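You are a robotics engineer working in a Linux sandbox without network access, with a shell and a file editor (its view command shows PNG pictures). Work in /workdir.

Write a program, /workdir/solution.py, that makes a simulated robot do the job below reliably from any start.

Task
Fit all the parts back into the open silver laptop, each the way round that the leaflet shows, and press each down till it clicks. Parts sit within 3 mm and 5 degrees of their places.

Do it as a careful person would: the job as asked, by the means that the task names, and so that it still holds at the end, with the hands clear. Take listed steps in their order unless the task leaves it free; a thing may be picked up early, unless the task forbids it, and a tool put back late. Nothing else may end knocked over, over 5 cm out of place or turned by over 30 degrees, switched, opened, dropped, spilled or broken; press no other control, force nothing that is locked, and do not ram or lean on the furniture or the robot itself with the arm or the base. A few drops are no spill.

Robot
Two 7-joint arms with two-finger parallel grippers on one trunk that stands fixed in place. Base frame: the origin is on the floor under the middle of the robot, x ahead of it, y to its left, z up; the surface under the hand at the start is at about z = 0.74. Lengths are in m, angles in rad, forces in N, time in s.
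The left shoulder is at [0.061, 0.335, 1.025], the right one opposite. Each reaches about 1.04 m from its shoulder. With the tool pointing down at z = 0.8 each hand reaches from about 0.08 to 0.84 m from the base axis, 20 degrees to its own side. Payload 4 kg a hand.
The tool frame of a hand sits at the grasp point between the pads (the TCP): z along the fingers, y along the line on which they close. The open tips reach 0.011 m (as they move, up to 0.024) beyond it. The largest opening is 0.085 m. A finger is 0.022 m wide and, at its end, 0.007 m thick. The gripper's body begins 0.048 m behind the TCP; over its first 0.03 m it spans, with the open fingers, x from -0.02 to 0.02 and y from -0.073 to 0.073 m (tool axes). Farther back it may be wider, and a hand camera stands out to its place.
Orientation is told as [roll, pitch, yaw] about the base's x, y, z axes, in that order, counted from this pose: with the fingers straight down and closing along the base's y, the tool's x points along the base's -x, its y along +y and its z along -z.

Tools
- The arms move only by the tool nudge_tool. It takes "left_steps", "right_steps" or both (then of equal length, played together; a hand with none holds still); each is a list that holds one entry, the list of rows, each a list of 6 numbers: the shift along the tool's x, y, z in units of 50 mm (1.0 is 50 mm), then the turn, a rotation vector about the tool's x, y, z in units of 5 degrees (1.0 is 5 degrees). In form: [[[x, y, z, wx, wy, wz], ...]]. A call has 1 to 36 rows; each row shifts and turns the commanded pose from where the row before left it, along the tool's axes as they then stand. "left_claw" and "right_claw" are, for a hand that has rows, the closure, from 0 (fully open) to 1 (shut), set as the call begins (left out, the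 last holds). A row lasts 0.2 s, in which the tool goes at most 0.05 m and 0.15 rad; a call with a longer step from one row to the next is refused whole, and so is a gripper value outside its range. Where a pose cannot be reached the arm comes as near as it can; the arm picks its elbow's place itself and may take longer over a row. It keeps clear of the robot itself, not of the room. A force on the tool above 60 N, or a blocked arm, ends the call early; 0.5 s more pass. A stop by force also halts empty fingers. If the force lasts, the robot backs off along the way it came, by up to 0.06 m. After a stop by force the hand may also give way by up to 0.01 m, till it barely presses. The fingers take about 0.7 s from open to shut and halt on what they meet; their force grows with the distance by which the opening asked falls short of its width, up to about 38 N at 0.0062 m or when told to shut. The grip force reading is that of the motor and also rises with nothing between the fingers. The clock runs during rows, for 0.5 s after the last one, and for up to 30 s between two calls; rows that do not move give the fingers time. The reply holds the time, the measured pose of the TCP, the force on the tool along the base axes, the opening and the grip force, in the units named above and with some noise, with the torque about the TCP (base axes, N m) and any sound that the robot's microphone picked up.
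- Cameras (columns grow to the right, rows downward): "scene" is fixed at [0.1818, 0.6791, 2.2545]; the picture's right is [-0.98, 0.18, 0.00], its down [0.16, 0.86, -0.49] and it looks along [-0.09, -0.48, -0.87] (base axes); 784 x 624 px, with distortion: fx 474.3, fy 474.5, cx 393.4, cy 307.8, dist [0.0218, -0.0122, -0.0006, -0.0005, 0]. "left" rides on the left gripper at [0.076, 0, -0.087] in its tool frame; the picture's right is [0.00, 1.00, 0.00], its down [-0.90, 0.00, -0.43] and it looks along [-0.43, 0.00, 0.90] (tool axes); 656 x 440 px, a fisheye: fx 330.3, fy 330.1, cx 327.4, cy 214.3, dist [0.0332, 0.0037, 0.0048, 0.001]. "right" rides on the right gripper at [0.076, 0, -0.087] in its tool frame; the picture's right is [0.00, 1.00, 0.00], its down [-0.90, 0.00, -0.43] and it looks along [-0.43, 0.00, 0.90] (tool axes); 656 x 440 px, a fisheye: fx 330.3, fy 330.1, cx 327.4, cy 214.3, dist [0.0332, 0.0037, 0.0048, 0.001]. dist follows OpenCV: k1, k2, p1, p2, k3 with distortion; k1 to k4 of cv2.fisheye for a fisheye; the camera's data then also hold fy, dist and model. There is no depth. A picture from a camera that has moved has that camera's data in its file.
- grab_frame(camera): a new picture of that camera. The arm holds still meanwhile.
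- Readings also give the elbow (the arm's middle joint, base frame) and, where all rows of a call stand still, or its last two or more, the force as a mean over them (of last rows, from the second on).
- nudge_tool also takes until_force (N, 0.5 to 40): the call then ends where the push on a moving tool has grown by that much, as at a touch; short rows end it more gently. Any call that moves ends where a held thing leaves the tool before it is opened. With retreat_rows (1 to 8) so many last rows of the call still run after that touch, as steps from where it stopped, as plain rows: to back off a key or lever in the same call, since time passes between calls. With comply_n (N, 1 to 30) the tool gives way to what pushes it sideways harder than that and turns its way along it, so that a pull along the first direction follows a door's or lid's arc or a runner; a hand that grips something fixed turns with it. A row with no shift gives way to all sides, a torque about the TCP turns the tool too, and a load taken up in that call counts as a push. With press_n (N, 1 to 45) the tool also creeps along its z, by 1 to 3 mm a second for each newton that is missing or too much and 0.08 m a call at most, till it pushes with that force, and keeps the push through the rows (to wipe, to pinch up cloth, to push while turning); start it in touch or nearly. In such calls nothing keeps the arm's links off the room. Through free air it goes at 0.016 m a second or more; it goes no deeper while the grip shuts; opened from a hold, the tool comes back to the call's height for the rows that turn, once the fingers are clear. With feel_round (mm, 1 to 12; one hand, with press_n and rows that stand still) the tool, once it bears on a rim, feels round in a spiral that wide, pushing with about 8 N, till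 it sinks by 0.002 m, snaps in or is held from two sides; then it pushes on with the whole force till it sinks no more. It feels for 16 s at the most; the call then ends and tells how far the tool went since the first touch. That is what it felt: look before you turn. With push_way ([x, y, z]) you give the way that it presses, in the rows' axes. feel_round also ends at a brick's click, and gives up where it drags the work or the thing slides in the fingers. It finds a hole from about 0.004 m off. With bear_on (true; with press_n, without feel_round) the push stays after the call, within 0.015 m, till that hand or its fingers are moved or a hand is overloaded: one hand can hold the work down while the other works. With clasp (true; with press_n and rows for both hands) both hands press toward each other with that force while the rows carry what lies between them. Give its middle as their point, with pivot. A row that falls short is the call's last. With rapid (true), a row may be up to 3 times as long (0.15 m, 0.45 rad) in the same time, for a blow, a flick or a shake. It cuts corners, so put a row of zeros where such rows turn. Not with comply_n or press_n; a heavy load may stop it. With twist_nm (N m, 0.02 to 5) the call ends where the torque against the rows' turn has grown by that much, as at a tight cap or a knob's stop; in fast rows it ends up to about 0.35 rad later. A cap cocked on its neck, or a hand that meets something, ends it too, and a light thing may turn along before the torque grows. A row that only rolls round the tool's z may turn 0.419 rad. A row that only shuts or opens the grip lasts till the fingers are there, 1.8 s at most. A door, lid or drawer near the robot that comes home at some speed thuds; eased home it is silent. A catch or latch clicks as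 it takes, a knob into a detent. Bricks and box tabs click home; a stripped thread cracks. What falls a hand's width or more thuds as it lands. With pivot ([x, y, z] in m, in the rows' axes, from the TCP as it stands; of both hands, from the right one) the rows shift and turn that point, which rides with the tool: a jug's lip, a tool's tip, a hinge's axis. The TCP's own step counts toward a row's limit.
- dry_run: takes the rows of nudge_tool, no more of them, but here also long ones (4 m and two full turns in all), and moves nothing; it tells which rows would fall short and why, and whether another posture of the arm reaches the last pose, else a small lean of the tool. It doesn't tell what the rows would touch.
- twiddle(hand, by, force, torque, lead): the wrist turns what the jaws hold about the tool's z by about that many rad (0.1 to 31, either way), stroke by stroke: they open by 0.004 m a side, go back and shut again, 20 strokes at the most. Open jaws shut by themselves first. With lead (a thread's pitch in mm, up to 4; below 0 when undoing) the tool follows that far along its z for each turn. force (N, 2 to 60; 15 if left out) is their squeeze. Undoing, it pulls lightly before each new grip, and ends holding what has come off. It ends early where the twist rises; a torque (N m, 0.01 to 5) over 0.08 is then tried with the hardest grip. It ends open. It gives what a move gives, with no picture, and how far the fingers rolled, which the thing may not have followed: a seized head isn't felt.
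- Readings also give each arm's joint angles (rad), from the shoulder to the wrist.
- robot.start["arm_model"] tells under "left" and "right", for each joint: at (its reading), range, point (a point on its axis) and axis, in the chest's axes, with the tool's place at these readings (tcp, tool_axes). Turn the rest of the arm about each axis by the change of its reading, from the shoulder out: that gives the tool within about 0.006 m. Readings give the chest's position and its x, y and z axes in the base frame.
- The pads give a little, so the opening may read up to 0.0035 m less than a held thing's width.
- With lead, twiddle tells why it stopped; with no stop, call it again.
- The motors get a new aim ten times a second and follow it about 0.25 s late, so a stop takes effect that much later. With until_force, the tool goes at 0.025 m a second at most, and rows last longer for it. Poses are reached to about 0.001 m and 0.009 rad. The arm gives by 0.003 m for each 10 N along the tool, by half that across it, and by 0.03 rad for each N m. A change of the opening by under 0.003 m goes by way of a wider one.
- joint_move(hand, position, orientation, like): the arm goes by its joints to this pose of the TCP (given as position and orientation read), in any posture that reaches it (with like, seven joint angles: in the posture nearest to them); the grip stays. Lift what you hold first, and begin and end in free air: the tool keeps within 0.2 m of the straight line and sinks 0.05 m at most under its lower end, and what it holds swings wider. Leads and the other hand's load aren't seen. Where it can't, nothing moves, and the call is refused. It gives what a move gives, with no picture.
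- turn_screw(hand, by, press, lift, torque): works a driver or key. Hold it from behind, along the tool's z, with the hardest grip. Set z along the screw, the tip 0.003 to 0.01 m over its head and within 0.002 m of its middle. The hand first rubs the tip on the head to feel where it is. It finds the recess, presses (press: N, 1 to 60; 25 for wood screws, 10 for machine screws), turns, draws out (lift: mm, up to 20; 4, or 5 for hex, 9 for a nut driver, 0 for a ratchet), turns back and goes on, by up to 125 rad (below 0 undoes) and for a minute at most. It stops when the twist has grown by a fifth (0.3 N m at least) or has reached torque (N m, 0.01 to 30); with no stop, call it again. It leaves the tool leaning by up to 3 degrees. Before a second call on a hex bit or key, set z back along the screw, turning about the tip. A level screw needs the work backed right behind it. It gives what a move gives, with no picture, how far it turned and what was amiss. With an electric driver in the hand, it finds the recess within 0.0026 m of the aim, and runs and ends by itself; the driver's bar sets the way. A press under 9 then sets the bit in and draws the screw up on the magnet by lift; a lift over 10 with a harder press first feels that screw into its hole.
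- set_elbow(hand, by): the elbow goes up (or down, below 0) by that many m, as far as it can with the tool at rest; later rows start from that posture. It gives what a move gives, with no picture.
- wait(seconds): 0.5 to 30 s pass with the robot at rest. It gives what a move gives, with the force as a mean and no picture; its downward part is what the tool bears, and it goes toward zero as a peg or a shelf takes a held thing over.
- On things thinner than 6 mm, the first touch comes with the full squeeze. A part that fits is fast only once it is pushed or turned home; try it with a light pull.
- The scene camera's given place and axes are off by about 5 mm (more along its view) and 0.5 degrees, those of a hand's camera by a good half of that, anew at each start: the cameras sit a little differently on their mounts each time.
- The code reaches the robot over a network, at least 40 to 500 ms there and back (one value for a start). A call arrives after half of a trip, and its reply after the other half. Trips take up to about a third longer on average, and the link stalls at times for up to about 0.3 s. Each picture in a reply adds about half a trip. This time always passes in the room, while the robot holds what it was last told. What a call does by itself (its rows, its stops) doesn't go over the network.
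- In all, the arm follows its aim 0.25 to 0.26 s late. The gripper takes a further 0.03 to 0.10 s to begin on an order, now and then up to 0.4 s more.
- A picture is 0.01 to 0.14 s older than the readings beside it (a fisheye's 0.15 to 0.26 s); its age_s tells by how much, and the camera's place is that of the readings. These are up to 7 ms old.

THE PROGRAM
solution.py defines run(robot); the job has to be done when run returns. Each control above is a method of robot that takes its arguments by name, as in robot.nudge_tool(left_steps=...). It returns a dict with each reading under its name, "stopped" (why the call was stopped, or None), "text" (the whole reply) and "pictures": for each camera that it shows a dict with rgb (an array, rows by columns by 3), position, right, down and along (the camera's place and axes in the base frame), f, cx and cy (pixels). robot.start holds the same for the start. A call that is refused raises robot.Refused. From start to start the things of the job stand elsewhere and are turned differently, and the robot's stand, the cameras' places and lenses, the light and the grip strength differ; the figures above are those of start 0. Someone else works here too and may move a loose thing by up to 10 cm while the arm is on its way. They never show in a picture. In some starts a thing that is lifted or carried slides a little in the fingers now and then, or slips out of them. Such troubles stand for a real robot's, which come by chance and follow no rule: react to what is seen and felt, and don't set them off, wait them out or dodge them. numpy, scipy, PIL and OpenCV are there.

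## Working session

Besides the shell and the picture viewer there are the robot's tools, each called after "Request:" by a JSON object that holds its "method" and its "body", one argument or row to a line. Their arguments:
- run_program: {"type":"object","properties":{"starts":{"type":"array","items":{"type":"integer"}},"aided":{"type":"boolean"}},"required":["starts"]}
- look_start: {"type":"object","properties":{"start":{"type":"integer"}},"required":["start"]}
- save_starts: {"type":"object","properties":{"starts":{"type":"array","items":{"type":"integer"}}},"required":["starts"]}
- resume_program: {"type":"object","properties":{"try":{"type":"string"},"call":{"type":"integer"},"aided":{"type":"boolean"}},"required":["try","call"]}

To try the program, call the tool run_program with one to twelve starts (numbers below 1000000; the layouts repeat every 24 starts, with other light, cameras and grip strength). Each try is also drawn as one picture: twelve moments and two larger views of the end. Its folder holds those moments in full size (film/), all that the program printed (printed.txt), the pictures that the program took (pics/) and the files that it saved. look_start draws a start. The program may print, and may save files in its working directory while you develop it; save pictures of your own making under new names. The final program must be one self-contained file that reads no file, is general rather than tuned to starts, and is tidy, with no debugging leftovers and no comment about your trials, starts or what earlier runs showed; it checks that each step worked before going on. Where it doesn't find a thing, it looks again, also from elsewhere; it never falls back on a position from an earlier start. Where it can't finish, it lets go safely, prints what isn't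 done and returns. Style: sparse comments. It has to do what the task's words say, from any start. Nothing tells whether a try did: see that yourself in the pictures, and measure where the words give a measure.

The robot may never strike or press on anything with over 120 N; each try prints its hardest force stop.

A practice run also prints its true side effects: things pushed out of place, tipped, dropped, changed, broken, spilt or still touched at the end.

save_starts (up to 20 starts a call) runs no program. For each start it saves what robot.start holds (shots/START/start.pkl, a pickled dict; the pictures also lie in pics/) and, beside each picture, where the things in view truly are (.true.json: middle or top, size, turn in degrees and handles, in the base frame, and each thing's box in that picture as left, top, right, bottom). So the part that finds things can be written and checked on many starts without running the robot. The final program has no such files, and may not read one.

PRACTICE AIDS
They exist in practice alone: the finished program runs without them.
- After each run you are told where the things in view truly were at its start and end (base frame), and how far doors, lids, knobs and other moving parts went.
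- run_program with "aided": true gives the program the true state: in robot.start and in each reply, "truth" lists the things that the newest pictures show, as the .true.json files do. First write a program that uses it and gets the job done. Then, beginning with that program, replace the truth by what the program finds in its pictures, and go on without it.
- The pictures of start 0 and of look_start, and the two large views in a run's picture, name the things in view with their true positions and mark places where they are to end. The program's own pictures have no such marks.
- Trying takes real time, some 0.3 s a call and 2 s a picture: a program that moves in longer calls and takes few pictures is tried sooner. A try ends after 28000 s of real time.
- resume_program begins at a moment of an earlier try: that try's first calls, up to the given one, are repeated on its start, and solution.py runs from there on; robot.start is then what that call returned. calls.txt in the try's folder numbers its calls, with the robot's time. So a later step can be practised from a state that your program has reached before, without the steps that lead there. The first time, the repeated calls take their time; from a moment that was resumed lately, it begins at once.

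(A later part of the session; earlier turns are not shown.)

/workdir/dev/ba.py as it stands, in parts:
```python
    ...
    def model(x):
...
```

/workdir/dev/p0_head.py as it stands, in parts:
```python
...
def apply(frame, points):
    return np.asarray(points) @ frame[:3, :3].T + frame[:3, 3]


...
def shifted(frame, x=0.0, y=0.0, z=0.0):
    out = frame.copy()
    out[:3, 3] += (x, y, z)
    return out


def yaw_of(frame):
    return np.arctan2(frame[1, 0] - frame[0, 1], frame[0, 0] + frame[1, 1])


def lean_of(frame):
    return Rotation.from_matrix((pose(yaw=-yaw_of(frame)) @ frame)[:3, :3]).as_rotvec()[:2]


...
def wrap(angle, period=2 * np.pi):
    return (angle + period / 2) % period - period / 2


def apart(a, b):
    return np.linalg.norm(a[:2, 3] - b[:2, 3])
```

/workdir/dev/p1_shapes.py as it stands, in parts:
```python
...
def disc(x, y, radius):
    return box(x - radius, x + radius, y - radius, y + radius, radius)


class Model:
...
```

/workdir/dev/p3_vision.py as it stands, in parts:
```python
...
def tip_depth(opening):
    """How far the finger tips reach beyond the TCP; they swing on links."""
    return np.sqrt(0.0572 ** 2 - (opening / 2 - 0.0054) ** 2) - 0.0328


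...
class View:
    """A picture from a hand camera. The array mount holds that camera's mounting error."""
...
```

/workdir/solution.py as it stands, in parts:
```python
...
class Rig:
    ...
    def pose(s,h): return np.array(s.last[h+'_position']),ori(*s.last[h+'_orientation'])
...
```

```bash
cd /workdir; cat > dev/p2_models.py <<'E'
MAT, PINK = (125, 146, 128), (190, 145, 155)
WHITE, STEEL, GREY = (225, 222, 215), (160, 158, 155), (88, 88, 90)
DARK, BLACK = (62, 61, 58), (45, 44, 42)
GREEN, BLUE, OLIVE = (66, 112, 70), (52, 88, 145), (100, 108, 60)
YELLOW, GOLD, COPPER, ORANGE = (225, 190, 60), (205, 170, 85), (195, 125, 75), (225, 125, 60)

LAPTOP = Model(12.5, [
    Face(box(-170, 170, -118, 118), 10, GREY, None),
    Face(box(-86.1, 86.1, 59.9, 98.1), 10.4, DARK),
    Face(box(-150.2, -113.8, 78.9, 93.1), 10.4, DARK),
    Face(box(113.8, 150.2, 78.9, 93.1), 10.4, DARK),
    Face(box(-136.2, -87.8, -100.2, -51.8), 10.3, DARK),
    Face(box(-162, -150, -102, -48), 14.3, BLACK, 3.8),
    Face(box(140, 158.1, 4, 36.2), 13.2, DARK, 2.7),
    Face(box(135.9, 158.1, -84, -27.8), 13.2, DARK, 2.7),
    Face(box(35.9, 124.1, -24, 40.1), 10.2, STEEL),
    Face(box(44.6, 115.5, -15, 31.1), 10.9, DARK),
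    Face(box(26, 128.1, -110, -29.9), 10.2, STEEL),
    Face(box(-50, 27, -110, -99), 10.2, STEEL, None),
    Face(box(36.6, 55.5, -73, -51), 14.4, DARK, 3.9),
    Face(np.array([[24.2, 48.2], [-163.8, 48.2], [-163.8, -38], [-76, -38], [-76, -95], [24.2, -95]]),
         13.6, GREEN, 1.4),
    Face(box(-145.1, -102.9, 34.9, 45.1), 13.6, WHITE),
    Face(box(-168, -150, 17.5, 32), 20, STEEL, None),
    Face(box(-67.8, -8.2, 15, 37), 16.8, WHITE),
    Face(box(-62, -14, 42, 46), 16.8, WHITE, None),
    Face(box(-43, -17, -31, -5), 14.5, OLIVE, None),
    Face(box(19, 35, -10, 26), 15, BLACK, None),
    Face(box(35, 38, -8, 24), 14, GOLD),
    Face(box(19, 27.5, -76, -48), 15, BLACK, None),
    Face(box(-81, -51, -113, -99), 16, STEEL, None),
    Face(box(131, 161, -113, -99), 16, STEEL, None),
    *[Face(disc(x, y, 3.55), 13.7, GOLD) for x, y in ((-158, 42), (-86, 42), (18, 42), (-70, -89), (18, -89))],
    *[Face(disc(x, y, 2.05), 15, GOLD) for x, y in
      ((-160, 108), (-100, 108), (100, 108), (160, 108), (-160, 58), (160, 54))],
], piece=7)
LEAFLET_EDGE = Model(5, [Face(box(0, 9, -210, 210), 5, WHITE)], piece=10)
FAN = Model(10.8, [
    Face(box(-28, 28, -28, 28, 3), 10.7, STEEL),
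    Face(box(-28, -22.5, -24, 24), 11.2, YELLOW),
    Face(disc(0.9, 0, 20.9), 10.9, (55, 55, 55)),
    Face(box(-6.1, 7.9, -3.6, 3.6), 10.7, (190, 188, 182)),
])
PIPE = Model(6, [
    Face(box(-75.5, -59.5, -51, 4), 5, (150, 95, 55), None),
    Face(box(41.8, 75.2, 17.3, 50.7), 5, (215, 152, 85), 4.8),
    Face(np.array([[41.5, 37.8], [-39, 37.8], [-52, 36.8], [-62, 33.6], [-68.8, 27.8], [-71.3, 20], [-71.3, -51],
                   [-63.7, -51], [-63.7, 19], [-62, 23.7], [-58, 26.9], [-50.5, 29.2], [-39, 30.2], [41.5, 30.2]]),
         7.7, COPPER),
    Face(box(40, 73, 30.2, 37.8), 7.7, COPPER, None),
], piece=6)
RAM = Model(2.5, [
    Face(box(-33.7, 33.7, -15, 15), 2.2, GREEN, 0.8),
    Face(box(-32, 32, 11.6, 15), 2.3, GOLD),
    Face(box(3, 29.2, -9.6, 2.8), 3.6, (195, 193, 188)),
    Face(box(-29.6, -18.2, -10.7, 3.7), 3, GREY),
    Face(box(-14.6, -3.2, -10.7, 3.7), 3, GREY),
    Face(box(-15, 15, 4.5, 9.7), 3, DARK),
])
CELL = Model(5.3, [
    Face(disc(0, 0, 10.2), 5.1, YELLOW, 4.8),
    Face(disc(0, 0, 6.2), 5.5, STEEL),
])
WIFI = Model(3, [
    Face(box(-13.5, 13.5, -15, 15), 1.3, GREEN, 0.8),
    Face(box(-13.5, -11, -13, 13), 1.3, GOLD, None),
    Face(box(-10.2, 10.2, -10.3, 12.4), 3.9, WHITE),
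    Face(box(-7.5, 7.5, -3, 9), 3.9, (185, 185, 182), None),
    Face(disc(1, -12.7, 1.3), 2, GOLD, None),
    Face(disc(7, -12.7, 1.3), 2, GOLD, None),
], piece=3)
CHARGER = Model(5, [
    Face(box(-13, 13, -20, 20), 1.3, GREEN, 1.2),
    Face(box(-11.3, -6.9, -5.1, 5.1), 3.7, WHITE),
    Face(box(-4, 12.5, -6.6, 6.6), 11.3, YELLOW, 9.7),
], piece=3)
PORTS = Model(4, [
    Face(box(-15, 15, -32, 32), 1.3, BLUE, 0.8),
    Face(box(-12.7, -7.4, -9.1, 9.1), 3.4, WHITE),
    Face(box(-2, 14.9, 3.9, 18), 8.2, STEEL),
    Face(box(-2, 14.9, -18, -3.9), 8.2, STEEL),
])
DISK = Model(8.2, [
    Face(box(-38.9, 38.9, -26.7, 26.7), 8, (180, 178, 175)),
    Face(box(-27.8, 34.9, -22, 22), 8.3, WHITE, None),
    Face(box(-24, 29, -18, 7), 8.3, (185, 182, 175), None),
    Face(box(-27.8, 34.9, 11.9, 22.9), 8.3, ORANGE),
    Face(box(-39, -33.3, -17.5, 17.5), 8.2, DARK),
])
SPEAKER = Model(10, [
    Face(box(-22, 22, -11, 11), 9.3, BLACK, 8.5),
    Face(box(-14.3, 14.3, -8.7, 8.7, 5.5), 10.1, (180, 178, 170)),
    Face(box(-11.4, 11.4, -6, 6, 4), 10.2, BLACK),
    Face(disc(-18, 0, 2.65), 10.3, (105, 135, 195)),
    Face(disc(18, 0, 2.65), 10.3, (105, 135, 195)),
])
BATTERY = Model(10.5, [
    Face(box(-89.8, 89.8, -22.9, 22.9), 10.1, (56, 54, 52), 9.2),
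    Face(box(-79.9, -54.5, -22.9, -12), 10.9, (200, 195, 185), 4.8),
    Face(box(44, 76.4, -14.6, 1.9), 10.8, (175, 175, 175)),
    Face(box(-35, 75, 8, 14), 10.8, GREY, None),
], piece=6)

# A grip: its middle, the turn of the closing line from the part's y axis, the part's width there,
# the finger tips' height over the part's foot (mm, degrees) and how much it is disliked.
Grip = namedtuple('Grip', 'x y turn width tips cost')
# A kind of part: its bays in the laptop, how many turns of it look alike, and spots to press on.
Kind = namedtuple('Kind', 'name model bays symmetry grips spots')

LEAFLET_ORDER = [
    Kind('fan', FAN, [(-112, -76, 10.3)], 1,
         [Grip(0, 0, 0, 56, 4, 0), Grip(0, 0, 90, 56, 4, 0)], [(0, 0, 11)]),
    Kind('heat pipe', PIPE, [(-88.5, -52, 14.4)], 1,
         [Grip(0, 34, 0, 8, 2.5, 0), Grip(58.5, 34, 90, 34, 1.5, 4)], [(58.5, 34, 8), (0, 34, 8)]),
    Kind('ram board', RAM, [(-38, 26, 16.8)], 1,
         [Grip(0, 0, 0, 30, -1, 0), Grip(0, 0, 90, 67.6, -1, 3)], [(0, 0, 3.6)]),
    Kind('clock cell', CELL, [(92, -64, 13.2)], 12,
         [Grip(0, 0, turn, 20.4, 1, 0) for turn in range(0, 180, 30)], [(0, 0, 5.5)]),
    Kind('wifi module', WIFI, [(46, -62, 14.4)], 1,
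         [Grip(0, 0, 90, 27, -1, 0), Grip(0, 0, 0, 30, -1, 0)], [(0, 0, 4)]),
    Kind('charging board', CHARGER, [(149, 20, 13.2)], 1,
         [Grip(0, 0, 90, 26, -1, 0), Grip(4.2, 0, 0, 13.2, 4.5, 0)], [(2, 0, 11.3)]),
    Kind('port board', PORTS, [(147, -56, 13.2)], 1,
         [Grip(0, 0, 90, 30, -1, 0), Grip(6.5, 0, 0, 36, 3.5, 1)], [(2, 0, 8.2)]),
    Kind('disk', DISK, [(80, 8, 10.9)], 1,
         [Grip(0, 0, 0, 54, 2, 0), Grip(0, 0, 90, 78, 4, 4)], [(0, 0, 8.3)]),
    Kind('speaker', SPEAKER, [(-132, 86, 10.4), (132, 86, 10.4)], 2,
         [Grip(0, 0, 0, 22, 2.5, 0), Grip(0, 0, 90, 44, 4.5, 1)], [(0, 0, 10.2)]),
    Kind('battery', BATTERY, [(0, 79, 10.4)], 1,
         [Grip(0, 0, 0, 46, 3.5, 0)], [(0, 0, 10.8)]),
]


E
cat > dev/p4_arm.py <<'E'
# Moving an arm.

WRIST = 0.3095
LONGEST, SHORTEST = 0.724, 0.29
WIDEST = 0.085
STILL = [0.0] * 6


class Mishap(Exception):
    """A step did not go as planned."""


def between(start, end, step=0.04, turn=None):
    """Poses from start to end, without the start; turn is the way round about the vertical."""
    turn = wrap(yaw_of(end) - yaw_of(start)) if turn is None else turn
    lean, bend = lean_of(start), lean_of(end) - lean_of(start)
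    shift = end[:3, 3] - start[:3, 3]
    count = int(max(np.linalg.norm(shift) / step, (abs(turn) + np.linalg.norm(bend)) / 0.13)) + 1
    return [pose(start[:3, 3] + t * shift, yaw_of(start) + t * turn, lean + t * bend)
            for t in np.arange(1, count + 1) / count]


class Arm:
    def __init__(self, robot, name, readings):
        self.robot, self.name, self.readings = robot, name, readings
        self.side = 1 if name == 'left' else -1
        joints = robot.start['arm_model'][name]['point']
        self.shoulder = np.add(robot.start['chest position'], [*joints[0][:2], joints[1][2]])
        self.mount = np.zeros(6)
        self.balance = np.ones(3, np.float32)
        self.clicks = 0

    def read(self, what):
        return self.readings[f'{self.name}_{what}']

    @property
    def hand(self):
        out = pose(self.read('position'))
        out[:3, :3] = Rotation.from_euler('xyz', self.read('orientation')).as_matrix()
        return out

    def stretch(self, hand):
        return np.linalg.norm(apply(hand, (0, 0, WRIST)) - self.shoulder)

    def bearing(self, point):
        return np.arctan2(point[1] - self.shoulder[1], point[0] - self.shoulder[0])

    def twist(self, hand):
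        """The last joint's turn from the end of its range, where the camera faces the shoulder."""
        return wrap(self.side * (yaw_of(hand) - self.bearing(apply(hand, (0, 0, WRIST)))) - np.pi) + np.pi

    def route(self, stops):
        """Poses through the stops that turn the hand the way round that its last joint allows."""
        path, rough = [self.hand], np.pi - self.read('joint angles')[6]
        twist = rough + wrap(self.twist(self.hand) - rough)
        for stop in stops:
            rough = self.side * (self.twist(stop) - twist)
            path += between(path[-1], stop, turn=rough + wrap(yaw_of(stop) - yaw_of(path[-1]) - rough))
            twist = self.twist(stop)
        return path[1:]

    def play(self, path, opening=None, pause=0, **options):
        """Go through the poses; gives the reason if the move was stopped."""
        rows = []
        for a, b in zip([self.hand, *path], path):
            step = TOOL @ inv(a) @ b @ TOOL
            turn = Rotation.from_matrix(step[:3, :3]).as_rotvec(degrees=True)
            rows.append(np.r_[step[:3, 3] / 0.05, turn / 5].tolist())
        rows += [STILL] * pause
        if opening is not None:
            options[f'{self.name}_claw'] = float(np.clip(1 - opening / WIDEST, 0, 1))
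        for first in range(0, len(rows), 36):
            reply = self.robot.nudge_tool(**{f'{self.name}_steps': [rows[first:first + 36]]}, **options)
            self.readings.update(reply)
            self.clicks += 'click' in reply['text']
            if reply['stopped']:
                return reply['stopped']
        return None

    def follow(self, path, **options):
        stopped = self.play(path, **options)
        if stopped:
            raise Mishap(stopped)

    def set_opening(self, opening):
        self.play([], opening, pause=2)

    def settle(self, target, across=0.5 * MM, height=0.5 * MM, turn=0.008, tries=8):
        """The joints stick a little, so correct until the reading is close."""
        for _ in range(tries):
            hand = self.hand
            if (apart(hand, target) < across and abs(hand[2, 3] - target[2, 3]) < height
                    and Rotation.from_matrix((inv(hand) @ target)[:3, :3]).magnitude() < turn):
                return
            self.follow(between(hand, target, 0.004), until_force=6)

    def look(self):
        self.play([], pause=1)
        picture = self.robot.grab_frame(camera=self.name)['pictures'][self.name]
        lens = pose(picture['position'])
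        lens[:3, :3] = np.array([picture['right'], picture['down'], picture['along']]).T
        hand = (lens @ inv(LENS) + self.hand) / 2
        hand[:3, :3] = Rotation.from_matrix(hand[:3, :3]).as_matrix()
        view = View(picture, hand, self.read('opening'), self.mount)
        view.image *= self.balance
        return view


E
cat > dev/rec.py <<'E'
import pickle as _pk, time as _tm
class Rec:
    def __init__(s,robot):
        s._r=robot; s.start=robot.start; s.Refused=robot.Refused; s.n=0; s.f=open('log.txt','w'); s.truth=None; s.t=0
    def __getattr__(s,name):
        fn=getattr(s._r,name)
        def call(**kw):
            s.n+=1
            try: r=fn(**kw)
            except s.Refused as e:
                s.f.write(f'#{s.n} {name} REFUSED {e}\n'); raise
            if r.get('truth'): s.truth=r['truth']
            s.t=r.get('time',s.t)
            if name=='grab_frame': s.f.write(f'#{s.n} grab {kw["camera"]}\n')
            elif name=='dry_run': s.f.write(f'#{s.n} dry {r["text"][:200]}\n')
            else:
                h='left' if 'left_steps' in kw or kw.get('hand')=='left' else 'right'
                rows=kw.get(h+'_steps',[[]])[0]
                o={k.replace(h+'_',''):(round(v,3) if isinstance(v,float) else v) for k,v in kw.items() if 'steps' not in k}
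                ex={k:v for k,v in r.items() if not k.startswith(('left_','right_','chest','text','time','truth','pictures','left joints','right joints')) and v}
                s.f.write(f'#{s.n} t={r["time"]} {h[0]} n={len(rows)} d={np.round(np.sum(rows,0)[:3]*50,1).tolist() if rows else ""} {o or ""} p={np.round(np.array(r[h+"_position"])*1e3,1).tolist()} o={r[h+"_orientation"]} F={r.get(h+"_mean force",r[h+"_ft_force"])} w={r[h+"_opening"]} g={r[h+"_grip_force"]} j={np.round(r[h+"_joint angles"],1).tolist()} {ex or ""}\n'.replace('the force on the tool changed by as much as was asked; the commanded pose now lies on the row\'s line, as far along as the tool got','touch'))
            s.f.flush()
            return r
        return call
    def log(s,*a): s.f.write('  '+' '.join(str(x) for x in a)+'\n'); s.f.flush()
def show(T): return np.round(np.r_[T[:3,3]*1e3,np.degrees(lean_of(T)),np.degrees(yaw_of(T))],1).tolist()
_look=Arm.look
def _newlook(self):
    v=_look(self); n=self.robot.n; v.n=n; v.truth=self.robot.truth
    cv2.imwrite(f'v{n:03d}.jpg',np.clip(v.image/self.balance,0,255).astype(np.uint8)[...,::-1],[cv2.IMWRITE_JPEG_QUALITY,97,cv2.IMWRITE_JPEG_SAMPLING_FACTOR,cv2.IMWRITE_JPEG_SAMPLING_FACTOR_444])
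    with open('views.pkl','ab') as f: _pk.dump(dict(n=n,arm=self.name,hand=v.hand,opening=self.read('opening'),mount=self.mount.copy(),balance=self.balance.copy(),truth=v.truth),f)
    return v
Arm.look=_newlook
E
cat >> dev/lib.py <<'E'
def loadrun(d):
    d=glob.glob(f'/workdir/runs/{d:03d}_*')[0] if isinstance(d,int) else d
    L=[]
    with open(d+'/views.pkl','rb') as f:
        while True:
            try: L.append(pickle.load(f))
            except EOFError: break
    last={e['arm']:e for e in L}; V={}
    for e in L:
        pic=dict(f=330.3,fy=330.1,cx=327.4,cy=214.3,dist=[0.0332,0.0037,0.0048,0.001],rgb=cv2.imread(f'{d}/v{e["n"]:03d}.jpg')[...,::-1])
        v=View(pic,e['hand'],e['opening'],last[e['arm']]['mount']); v.image*=last[e['arm']]['balance']; v.n=e['n']; v.arm=e['arm']; v.truth=e['truth']; V[e['n']]=v
    return V
E
cat > dev/e4.py <<'E'
def run(robot):
    robot=Rec(robot); rd=dict(robot.start); log=robot.log
    A={n:Arm(robot,n,rd) for n in('left','right')}
    T={t['name']:t for t in robot.start['truth']}
    def tp(n): t=T[n]; return pose((*t['centre'][:2],t['foot_top_z'][0]),np.radians(t['yaw']))
    lap=tp('silver laptop')
    def park(a): a.follow(a.route([shifted(a.hand,z=0.05),pose((0.38,0.45*a.side,0.98),a.side*1.5)]))
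    names=dict(zip([k.name for k in LEAFLET_ORDER],['blower fan','copper heat pipe','laptop ram board','yellow clock cell','wifi module','charging board','blue port board','slim disk','laptop speaker','flat battery']))
    park(A['right'])
    for a,ks in((A['left'],(0,1,8)),(A['right'],(2,3,4,5,6,7))):
        vs=[]
        for tw in(0.5,2.1,3.7,5.3):
            yaw=a.bearing(lap[:3,3])+a.side*tw
            a.follow(a.route([pose((*lap[:2,3],0.85),yaw)@pose((0.03,0,0))])); vs.append(a.look())
        f=fit(vs,LAPTOP,lap,(5,5,.01,.01,.01,3),mount=a.mount,spans=(14,8,4,2.5)); lap=f.place; log('lap',show(lap),f[1:],a.mount*1e3)
        for k in ks:
          try:
            kind=LEAFLET_ORDER[k]; log('=====',kind.name); P=tp(names[kind.name]); goal=lap@pose(np.array(kind.bays[0])*MM); g=kind.grips[0]; w=g.width*MM
            Gs=[pose((g.x*MM,g.y*MM,g.tips*MM+tip_depth(w)),np.radians(g.turn)+fl) for fl in(0,np.pi)]
            G=min(Gs,key=lambda G:max(abs(a.twist(X@G)-np.pi) for X in(P,goal)))
            hov=P@G; hov[2,3]=0.81
            a.follow(a.route([hov]),opening=WIDEST); v=a.look()
            f=fit([v],kind.model,P,(3,3,.01,.01,.01,3)); log('part',show(inv(P)@f.place),f[1:]); P=f.place
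            a.follow(between(a.hand,shifted(P@G,z=0.015),0.01),opening=w+0.012)
            a.follow(between(a.hand,shifted(P@G,z=0.001),0.004),until_force=5); a.settle(P@G,1*MM,0.4*MM)
            a.set_opening(w-0.005); held=inv(a.hand)@P; held[1,3]=inv(G)[1,3]
            v=a.look(); f=fit([v],kind.model,v.hand@held,(2,2,.01,.01,.01,3)); log('closed',show(inv(v.hand)@f.place),f[1:],'exp',show(held))
            a.follow(between(a.hand,shifted(a.hand,z=0.81-a.hand[2,3]),0.015))
            a.follow(a.route([shifted(goal,z=0.035)@inv(held)]))
            v=a.look(); f=fit([v],kind.model,v.hand@held,(2,2,1,3,3,3)); log('held',show(inv(v.hand)@f.place),f[1:]); held=inv(v.hand)@f.place
            f=fit([v],LAPTOP,lap,(2,2,.01,.01,.01,1),hidden=[apply(f.place,kind.model.corners)]); log('lap',show(inv(lap)@f.place),f[1:])
            held=pose(held[:3,3],yaw_of(held))
            tgt=goal@inv(held)
            a.follow(between(a.hand,shifted(tgt,z=0.012),0.01)); a.settle(shifted(tgt,z=0.005),0.5*MM,1*MM)
            v=a.look(); f=fit([v],kind.model,v.hand@held,(2,2,1,3,3,3)); log('held',show(inv(v.hand)@f.place),f[1:])
            a.play(between(a.hand,shifted(a.hand,z=-0.012),0.0008),until_force=5); log('down',show(inv(goal)@a.hand@held))
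            a.set_opening(w+0.005)
            a.follow(between(a.hand,shifted(a.hand,z=0.035),0.01)); a.set_opening(0.001)
            v=a.look(); f=fit([v],kind.model,goal,(2,2,.3,1,1,3)); log('placed',show(inv(goal)@f.place),f[1:],[t for t in robot.truth if t['name']==names[kind.name]])
            c=a.clicks
            for sp in kind.spots:
                top=pose(apply(goal,np.array(sp)*MM)+(0,0,tip_depth(0)),yaw_of(a.hand))
                a.follow(between(a.hand,shifted(top,z=0.01),0.02)); a.settle(shifted(top,z=0.004),1*MM,1*MM)
                a.play(between(a.hand,shifted(a.hand,z=-0.012),0.0008),until_force=4)
                for i in range(7):
                    if a.clicks>c: break
                    a.play([shifted(a.hand,z=-0.0015)],pause=2)
                log('press',a.clicks-c,show(inv(top)@a.hand))
                a.follow(between(a.hand,shifted(a.hand,z=0.045),0.01))
                if a.clicks>c: break
            v=a.look(); f=fit([v],kind.model,goal,(2,2,.3,1,1,3)); log('pressed',show(inv(goal)@f.place),f[1:],[t for t in robot.truth if t['name']==names[kind.name]],show(goal))
          except Mishap as e:
            log('MISHAP',e); a.play(between(a.hand,shifted(a.hand,z=0.04),0.01))
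        park(a)
E
cat dev/p[0-4]_*.py dev/rec.py dev/e4.py > solution.py; python3 -c "import solution"; grep -A16 -E "^--- (12) " tl.txt | cut -c1-80; du -sh runs/*; df -h . | tail -1
```

```text
--- 12 [0.4406, 0.1316, 1.0441] [0.0, 0.0, 0.0] [0.5123, -0.1816, 1.0119] [0.000
   blower fan [0.557, 0.192, 0.745] [0.056, 0.056, 0.011] -116.0 0 [0.74, 0.751]
   blue port board [0.676, -0.356, 0.758] [0.03, 0.064, 0.008] -98.0 0 [0.754, 0
   charging board [0.759, -0.368, 0.76] [0.026, 0.04, 0.012] -98.0 0 [0.754, 0.7
   copper heat pipe [0.688, 0.404, 0.744] [0.151, 0.102, 0.008] -2.0 0 [0.74, 0.
   flat battery [0.868, 0.333, 0.745] [0.18, 0.046, 0.011] -110.0 0 [0.74, 0.751
   laptop ram board [0.685, -0.277, 0.756] [0.068, 0.03, 0.004] -98.0 0 [0.754, 
   laptop speaker [0.409, 0.24, 0.745] [0.044, 0.022, 0.01] -30.0 0 [0.74, 0.75]
   laptop speaker [0.781, 0.277, 0.745] [0.044, 0.022, 0.01] 95.0 0 [0.74, 0.75]
   pink parts rest [0.718, -0.314, 0.747] [0.16, 0.164, 0.014] -98.0 0 [0.74, 0.
   silver laptop [0.509, -0.01, 0.75] [0.34, 0.236, 0.02] 10.0 0 [0.74, 0.76] 
   slim disk [0.742, -0.165, 0.744] [0.078, 0.054, 0.008] -87.0 0 [0.74, 0.748] 
   wifi module [0.772, -0.27, 0.756] [0.027, 0.03, 0.004] -98.0 0 [0.754, 0.758]
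   yellow clock cell [0.766, -0.318, 0.757] [0.021, 0.02, 0.006] -98.0 0 [0.754,
--- 13 [0.5118, 0.1823, 1.0331] [0.0, 0.0, 0.002] [0.4982, -0.2165, 0.9844] [0.0
   black video plug [0.625, -0.565, 0.745] [0.02, 0.011, 0.05] -90.0 90 [0.74, 0
   blower fan [0.468, 0.3, 0.745] [0.056, 0.056, 0.011] -164.0 0 [0.74, 0.751] 
23M	runs/003_start20
88M	runs/004_start20
57M	runs/005_start7
/dev/vda        252G  1.9G   80G   3% /
```

```bash
cd /workdir && ls . dev runs && cat dev/p0_head.py dev/p1_shapes.py dev/p2_models.py
```

```text
.:
dev
pics
runs
shots
solution.py
start0
t.py
tl.py
tl.txt

dev:
ba.py
base0.py
cal20.pkl
cal7.pkl
cam.py
e1.py
e2.py
e3.py
e4.py
lap_sweep.npz
lapcams.pkl
lib.py
mounts.pkl
p0_head.py
p1_shapes.py
p2_models.py
p3_vision.py
p4_arm.py
rec.py
refine.py

runs:
003_start20
004_start20
005_start7
"""Refit the parts of the silver laptop, in the order and the way round that its leaflet shows."""
import itertools
from collections import namedtuple

import cv2
import numpy as np
from scipy import fft
from scipy.optimize import least_squares
from scipy.spatial.transform import Rotation

BENCH_Z = 0.74
MM = 0.001


# Geometry: poses are 4 x 4 matrices.

def pose(position=(0, 0, 0), yaw=0.0, lean=(0, 0)):
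    out = np.eye(4)
    out[:3, :3] = (Rotation.from_rotvec([0, 0, yaw]) * Rotation.from_rotvec([*lean, 0])).as_matrix()
    out[:3, 3] = position
    return out


def apply(frame, points):
    return np.asarray(points) @ frame[:3, :3].T + frame[:3, 3]


def inv(frame):
    return np.linalg.inv(frame)


def shifted(frame, x=0.0, y=0.0, z=0.0):
    out = frame.copy()
    out[:3, 3] += (x, y, z)
    return out


def yaw_of(frame):
    return np.arctan2(frame[1, 0] - frame[0, 1], frame[0, 0] + frame[1, 1])


def lean_of(frame):
    return Rotation.from_matrix((pose(yaw=-yaw_of(frame)) @ frame)[:3, :3]).as_rotvec()[:2]


def tilt_of(frame):
    return np.arccos(np.clip(frame[2, 2], -1, 1))


def wrap(angle, period=2 * np.pi):
    return (angle + period / 2) % period - period / 2


def apart(a, b):
    return np.linalg.norm(a[:2, 3] - b[:2, 3])


# Looks of things, in mm: flat faces drawn from the bottom up. A face's wall is the height of the
# side below its outline; faces with wall None give colour but no edges.

Face = namedtuple('Face', 'outline z colour wall', defaults=[0])


def box(x0, x1, y0, y1, radius=0):
    if not radius:
        return np.array([[x1, y1], [x0, y1], [x0, y0], [x1, y0]], float)
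    corners = box(x0 + radius, x1 - radius, y0 + radius, y1 - radius)
    steps = np.linspace(0, 1, 4 if radius < 8 else 7)
    return np.array([corner + radius * np.array([np.cos(a), np.sin(a)])
                     for k, corner in enumerate(corners) for a in (k + steps) * np.pi / 2])


def disc(x, y, radius):
    return box(x - radius, x + radius, y - radius, y + radius, radius)


class Model:
    def __init__(self, height, faces, piece=4.0):
        self.faces, self.height = faces, height * MM
        corners = np.vstack([face.outline for face in faces]) * MM
        self.low, self.high = corners.min(0), corners.max(0)
        self.radius = np.linalg.norm(corners, axis=1).max()
        self.top = max(face.z for face in faces) * MM
        self.corners = np.array(list(itertools.product(*zip(self.low, self.high), (0, self.top))))
        edges = np.array([edge for k in range(len(faces)) for edge in self._edges(k, piece)])
        self.middle, self.half, self.wall = edges[:, :3] * MM, edges[:, 3:6] * MM, edges[:, 6] * MM
        self.contrast, self.owner = edges[:, 7:10], edges[:, 10].astype(int)

    def _face_at(self, point):
        inside = [k for k, face in enumerate(self.faces)
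                  if cv2.pointPolygonTest(face.outline.astype(np.float32), tuple(point), False) > 0]
        return max(inside, default=-1)

    def _edges(self, k, piece):
        face = self.faces[k]
        if face.wall is None:
            return
        for a, b in zip(face.outline, np.roll(face.outline, -1, 0)):
            length = np.linalg.norm(b - a)
            count = int(np.ceil(length / piece - 0.1))
            for i in range(count):
                middle = a + (b - a) * (i + 0.5) / count
                normal = np.array([b[1] - a[1], a[0] - b[0]]) / length
                beyond = self._face_at(middle + 0.6 * normal)
                if self._face_at(middle - 0.6 * normal) != k or beyond > k:
                    continue
                contrast = np.subtract(face.colour, self.faces[beyond].colour) * (beyond >= 0)
                contrast = contrast / max(np.linalg.norm(contrast), 1)
                yield [*middle, face.z, *(b - a) / count / 2, 0, face.wall, *contrast, k]

    def draw(self, yaw, scale, ground):
        """Top view with scale metres per pixel and its weights, with a rim of ground if given."""
        rim, fine = 0.003 + 0.04 * self.radius, 3
        half = int((self.radius + rim) / scale) + 1
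        size = (2 * half + 1) * fine
        image = np.full((size, size, 3), ground or self.faces[0].colour, np.uint8)
        weight = np.zeros((size, size), np.uint8)
        turn = np.array([[np.cos(yaw), np.sin(yaw)], [-np.sin(yaw), np.cos(yaw)]])
        for face in self.faces:
            points = [np.round(face.outline @ turn * MM * fine / scale + (size - 1) / 2).astype(np.int32)]
            cv2.fillPoly(image, points, face.colour)
            cv2.fillPoly(weight, points, 255)
            if ground:
                cv2.polylines(weight, points, True, 255, int(2 * rim * fine / scale))
        image, weight = (cv2.resize(a, (2 * half + 1,) * 2, interpolation=cv2.INTER_AREA)
                         for a in (image, weight))
        return image.astype(np.float32), weight.astype(np.float32) / 255


MAT, PINK = (125, 146, 128), (190, 145, 155)
WHITE, STEEL, GREY = (225, 222, 215), (160, 158, 155), (88, 88, 90)
DARK, BLACK = (62, 61, 58), (45, 44, 42)
GREEN, BLUE, OLIVE = (66, 112, 70), (52, 88, 145), (100, 108, 60)
YELLOW, GOLD, COPPER, ORANGE = (225, 190, 60), (205, 170, 85), (195, 125, 75), (225, 125, 60)

LAPTOP = Model(12.5, [
    Face(box(-170, 170, -118, 118), 10, GREY, None),
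    Face(box(-86.1, 86.1, 59.9, 98.1), 10.4, DARK),
    Face(box(-150.2, -113.8, 78.9, 93.1), 10.4, DARK),
    Face(box(113.8, 150.2, 78.9, 93.1), 10.4, DARK),
    Face(box(-136.2, -87.8, -100.2, -51.8), 10.3, DARK),
    Face(box(-162, -150, -102, -48), 14.3, BLACK, 3.8),
    Face(box(140, 158.1, 4, 36.2), 13.2, DARK, 2.7),
    Face(box(135.9, 158.1, -84, -27.8), 13.2, DARK, 2.7),
    Face(box(35.9, 124.1, -24, 40.1), 10.2, STEEL),
    Face(box(44.6, 115.5, -15, 31.1), 10.9, DARK),
    Face(box(26, 128.1, -110, -29.9), 10.2, STEEL),
    Face(box(-50, 27, -110, -99), 10.2, STEEL, None),
    Face(box(36.6, 55.5, -73, -51), 14.4, DARK, 3.9),
    Face(np.array([[24.2, 48.2], [-163.8, 48.2], [-163.8, -38], [-76, -38], [-76, -95], [24.2, -95]]),
         13.6, GREEN, 1.4),
    Face(box(-145.1, -102.9, 34.9, 45.1), 13.6, WHITE),
    Face(box(-168, -150, 17.5, 32), 20, STEEL, None),
    Face(box(-67.8, -8.2, 15, 37), 16.8, WHITE),
    Face(box(-62, -14, 42, 46), 16.8, WHITE, None),
    Face(box(-43, -17, -31, -5), 14.5, OLIVE, None),
    Face(box(19, 35, -10, 26), 15, BLACK, None),
    Face(box(35, 38, -8, 24), 14, GOLD),
    Face(box(19, 27.5, -76, -48), 15, BLACK, None),
    Face(box(-81, -51, -113, -99), 16, STEEL, None),
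    Face(box(131, 161, -113, -99), 16, STEEL, None),
    *[Face(disc(x, y, 3.55), 13.7, GOLD) for x, y in ((-158, 42), (-86, 42), (18, 42), (-70, -89), (18, -89))],
    *[Face(disc(x, y, 2.05), 15, GOLD) for x, y in
      ((-160, 108), (-100, 108), (100, 108), (160, 108), (-160, 58), (160, 54))],
], piece=7)
LEAFLET_EDGE = Model(5, [Face(box(0, 9, -210, 210), 5, WHITE)], piece=10)
FAN = Model(10.8, [
    Face(box(-28, 28, -28, 28, 3), 10.7, STEEL),
    Face(box(-28, -22.5, -24, 24), 11.2, YELLOW),
    Face(disc(0.9, 0, 20.9), 10.9, (55, 55, 55)),
    Face(box(-6.1, 7.9, -3.6, 3.6), 10.7, (190, 188, 182)),
])
PIPE = Model(6, [
    Face(box(-75.5, -59.5, -51, 4), 5, (150, 95, 55), None),
    Face(box(41.8, 75.2, 17.3, 50.7), 5, (215, 152, 85), 4.8),
    Face(np.array([[41.5, 37.8], [-39, 37.8], [-52, 36.8], [-62, 33.6], [-68.8, 27.8], [-71.3, 20], [-71.3, -51],
                   [-63.7, -51], [-63.7, 19], [-62, 23.7], [-58, 26.9], [-50.5, 29.2], [-39, 30.2], [41.5, 30.2]]),
         7.7, COPPER),
    Face(box(40, 73, 30.2, 37.8), 7.7, COPPER, None),
], piece=6)
RAM = Model(2.5, [
    Face(box(-33.7, 33.7, -15, 15), 2.2, GREEN, 0.8),
    Face(box(-32, 32, 11.6, 15), 2.3, GOLD),
    Face(box(3, 29.2, -9.6, 2.8), 3.6, (195, 193, 188)),
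    Face(box(-29.6, -18.2, -10.7, 3.7), 3, GREY),
    Face(box(-14.6, -3.2, -10.7, 3.7), 3, GREY),
    Face(box(-15, 15, 4.5, 9.7), 3, DARK),
])
CELL = Model(5.3, [
    Face(disc(0, 0, 10.2), 5.1, YELLOW, 4.8),
    Face(disc(0, 0, 6.2), 5.5, STEEL),
])
WIFI = Model(3, [
    Face(box(-13.5, 13.5, -15, 15), 1.3, GREEN, 0.8),
    Face(box(-13.5, -11, -13, 13), 1.3, GOLD, None),
    Face(box(-10.2, 10.2, -10.3, 12.4), 3.9, WHITE),
    Face(box(-7.5, 7.5, -3, 9), 3.9, (185, 185, 182), None),
    Face(disc(1, -12.7, 1.3), 2, GOLD, None),
    Face(disc(7, -12.7, 1.3), 2, GOLD, None),
], piece=3)
CHARGER = Model(5, [
    Face(box(-13, 13, -20, 20), 1.3, GREEN, 1.2),
    Face(box(-11.3, -6.9, -5.1, 5.1), 3.7, WHITE),
    Face(box(-4, 12.5, -6.6, 6.6), 11.3, YELLOW, 9.7),
], piece=3)
PORTS = Model(4, [
    Face(box(-15, 15, -32, 32), 1.3, BLUE, 0.8),
    Face(box(-12.7, -7.4, -9.1, 9.1), 3.4, WHITE),
    Face(box(-2, 14.9, 3.9, 18), 8.2, STEEL),
    Face(box(-2, 14.9, -18, -3.9), 8.2, STEEL),
])
DISK = Model(8.2, [
    Face(box(-38.9, 38.9, -26.7, 26.7), 8, (180, 178, 175)),
    Face(box(-27.8, 34.9, -22, 22), 8.3, WHITE, None),
    Face(box(-24, 29, -18, 7), 8.3, (185, 182, 175), None),
    Face(box(-27.8, 34.9, 11.9, 22.9), 8.3, ORANGE),
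    Face(box(-39, -33.3, -17.5, 17.5), 8.2, DARK),
])
SPEAKER = Model(10, [
    Face(box(-22, 22, -11, 11), 9.3, BLACK, 8.5),
    Face(box(-14.3, 14.3, -8.7, 8.7, 5.5), 10.1, (180, 178, 170)),
    Face(box(-11.4, 11.4, -6, 6, 4), 10.2, BLACK),
    Face(disc(-18, 0, 2.65), 10.3, (105, 135, 195)),
    Face(disc(18, 0, 2.65), 10.3, (105, 135, 195)),
])
BATTERY = Model(10.5, [
    Face(box(-89.8, 89.8, -22.9, 22.9), 10.1, (56, 54, 52), 9.2),
    Face(box(-79.9, -54.5, -22.9, -12), 10.9, (200, 195, 185), 4.8),
    Face(box(44, 76.4, -14.6, 1.9), 10.8, (175, 175, 175)),
    Face(box(-35, 75, 8, 14), 10.8, GREY, None),
], piece=6)

# A grip: its middle, the turn of the closing line from the part's y axis, the part's width there,
# the finger tips' height over the part's foot (mm, degrees) and how much it is disliked.
Grip = namedtuple('Grip', 'x y turn width tips cost')
# A kind of part: its bays in the laptop, how many turns of it look alike, and spots to press on.
Kind = namedtuple('Kind', 'name model bays symmetry grips spots')

LEAFLET_ORDER = [
    Kind('fan', FAN, [(-112, -76, 10.3)], 1,
         [Grip(0, 0, 0, 56, 4, 0), Grip(0, 0, 90, 56, 4, 0)], [(0, 0, 11)]),
    Kind('heat pipe', PIPE, [(-88.5, -52, 14.4)], 1,
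         [Grip(0, 34, 0, 8, 2.5, 0), Grip(58.5, 34, 90, 34, 1.5, 4)], [(58.5, 34, 8), (0, 34, 8)]),
    Kind('ram board', RAM, [(-38, 26, 16.8)], 1,
         [Grip(0, 0, 0, 30, -1, 0), Grip(0, 0, 90, 67.6, -1, 3)], [(0, 0, 3.6)]),
    Kind('clock cell', CELL, [(92, -64, 13.2)], 12,
         [Grip(0, 0, turn, 20.4, 1, 0) for turn in range(0, 180, 30)], [(0, 0, 5.5)]),
    Kind('wifi module', WIFI, [(46, -62, 14.4)], 1,
         [Grip(0, 0, 90, 27, -1, 0), Grip(0, 0, 0, 30, -1, 0)], [(0, 0, 4)]),
    Kind('charging board', CHARGER, [(149, 20, 13.2)], 1,
         [Grip(0, 0, 90, 26, -1, 0), Grip(4.2, 0, 0, 13.2, 4.5, 0)], [(2, 0, 11.3)]),
    Kind('port board', PORTS, [(147, -56, 13.2)], 1,
         [Grip(0, 0, 90, 30, -1, 0), Grip(6.5, 0, 0, 36, 3.5, 1)], [(2, 0, 8.2)]),
    Kind('disk', DISK, [(80, 8, 10.9)], 1,
         [Grip(0, 0, 0, 54, 2, 0), Grip(0, 0, 90, 78, 4, 4)], [(0, 0, 8.3)]),
    Kind('speaker', SPEAKER, [(-132, 86, 10.4), (132, 86, 10.4)], 2,
         [Grip(0, 0, 0, 22, 2.5, 0), Grip(0, 0, 90, 44, 4.5, 1)], [(0, 0, 10.2)]),
    Kind('battery', BATTERY, [(0, 79, 10.4)], 1,
         [Grip(0, 0, 0, 46, 3.5, 0)], [(0, 0, 10.8)]),
]
```

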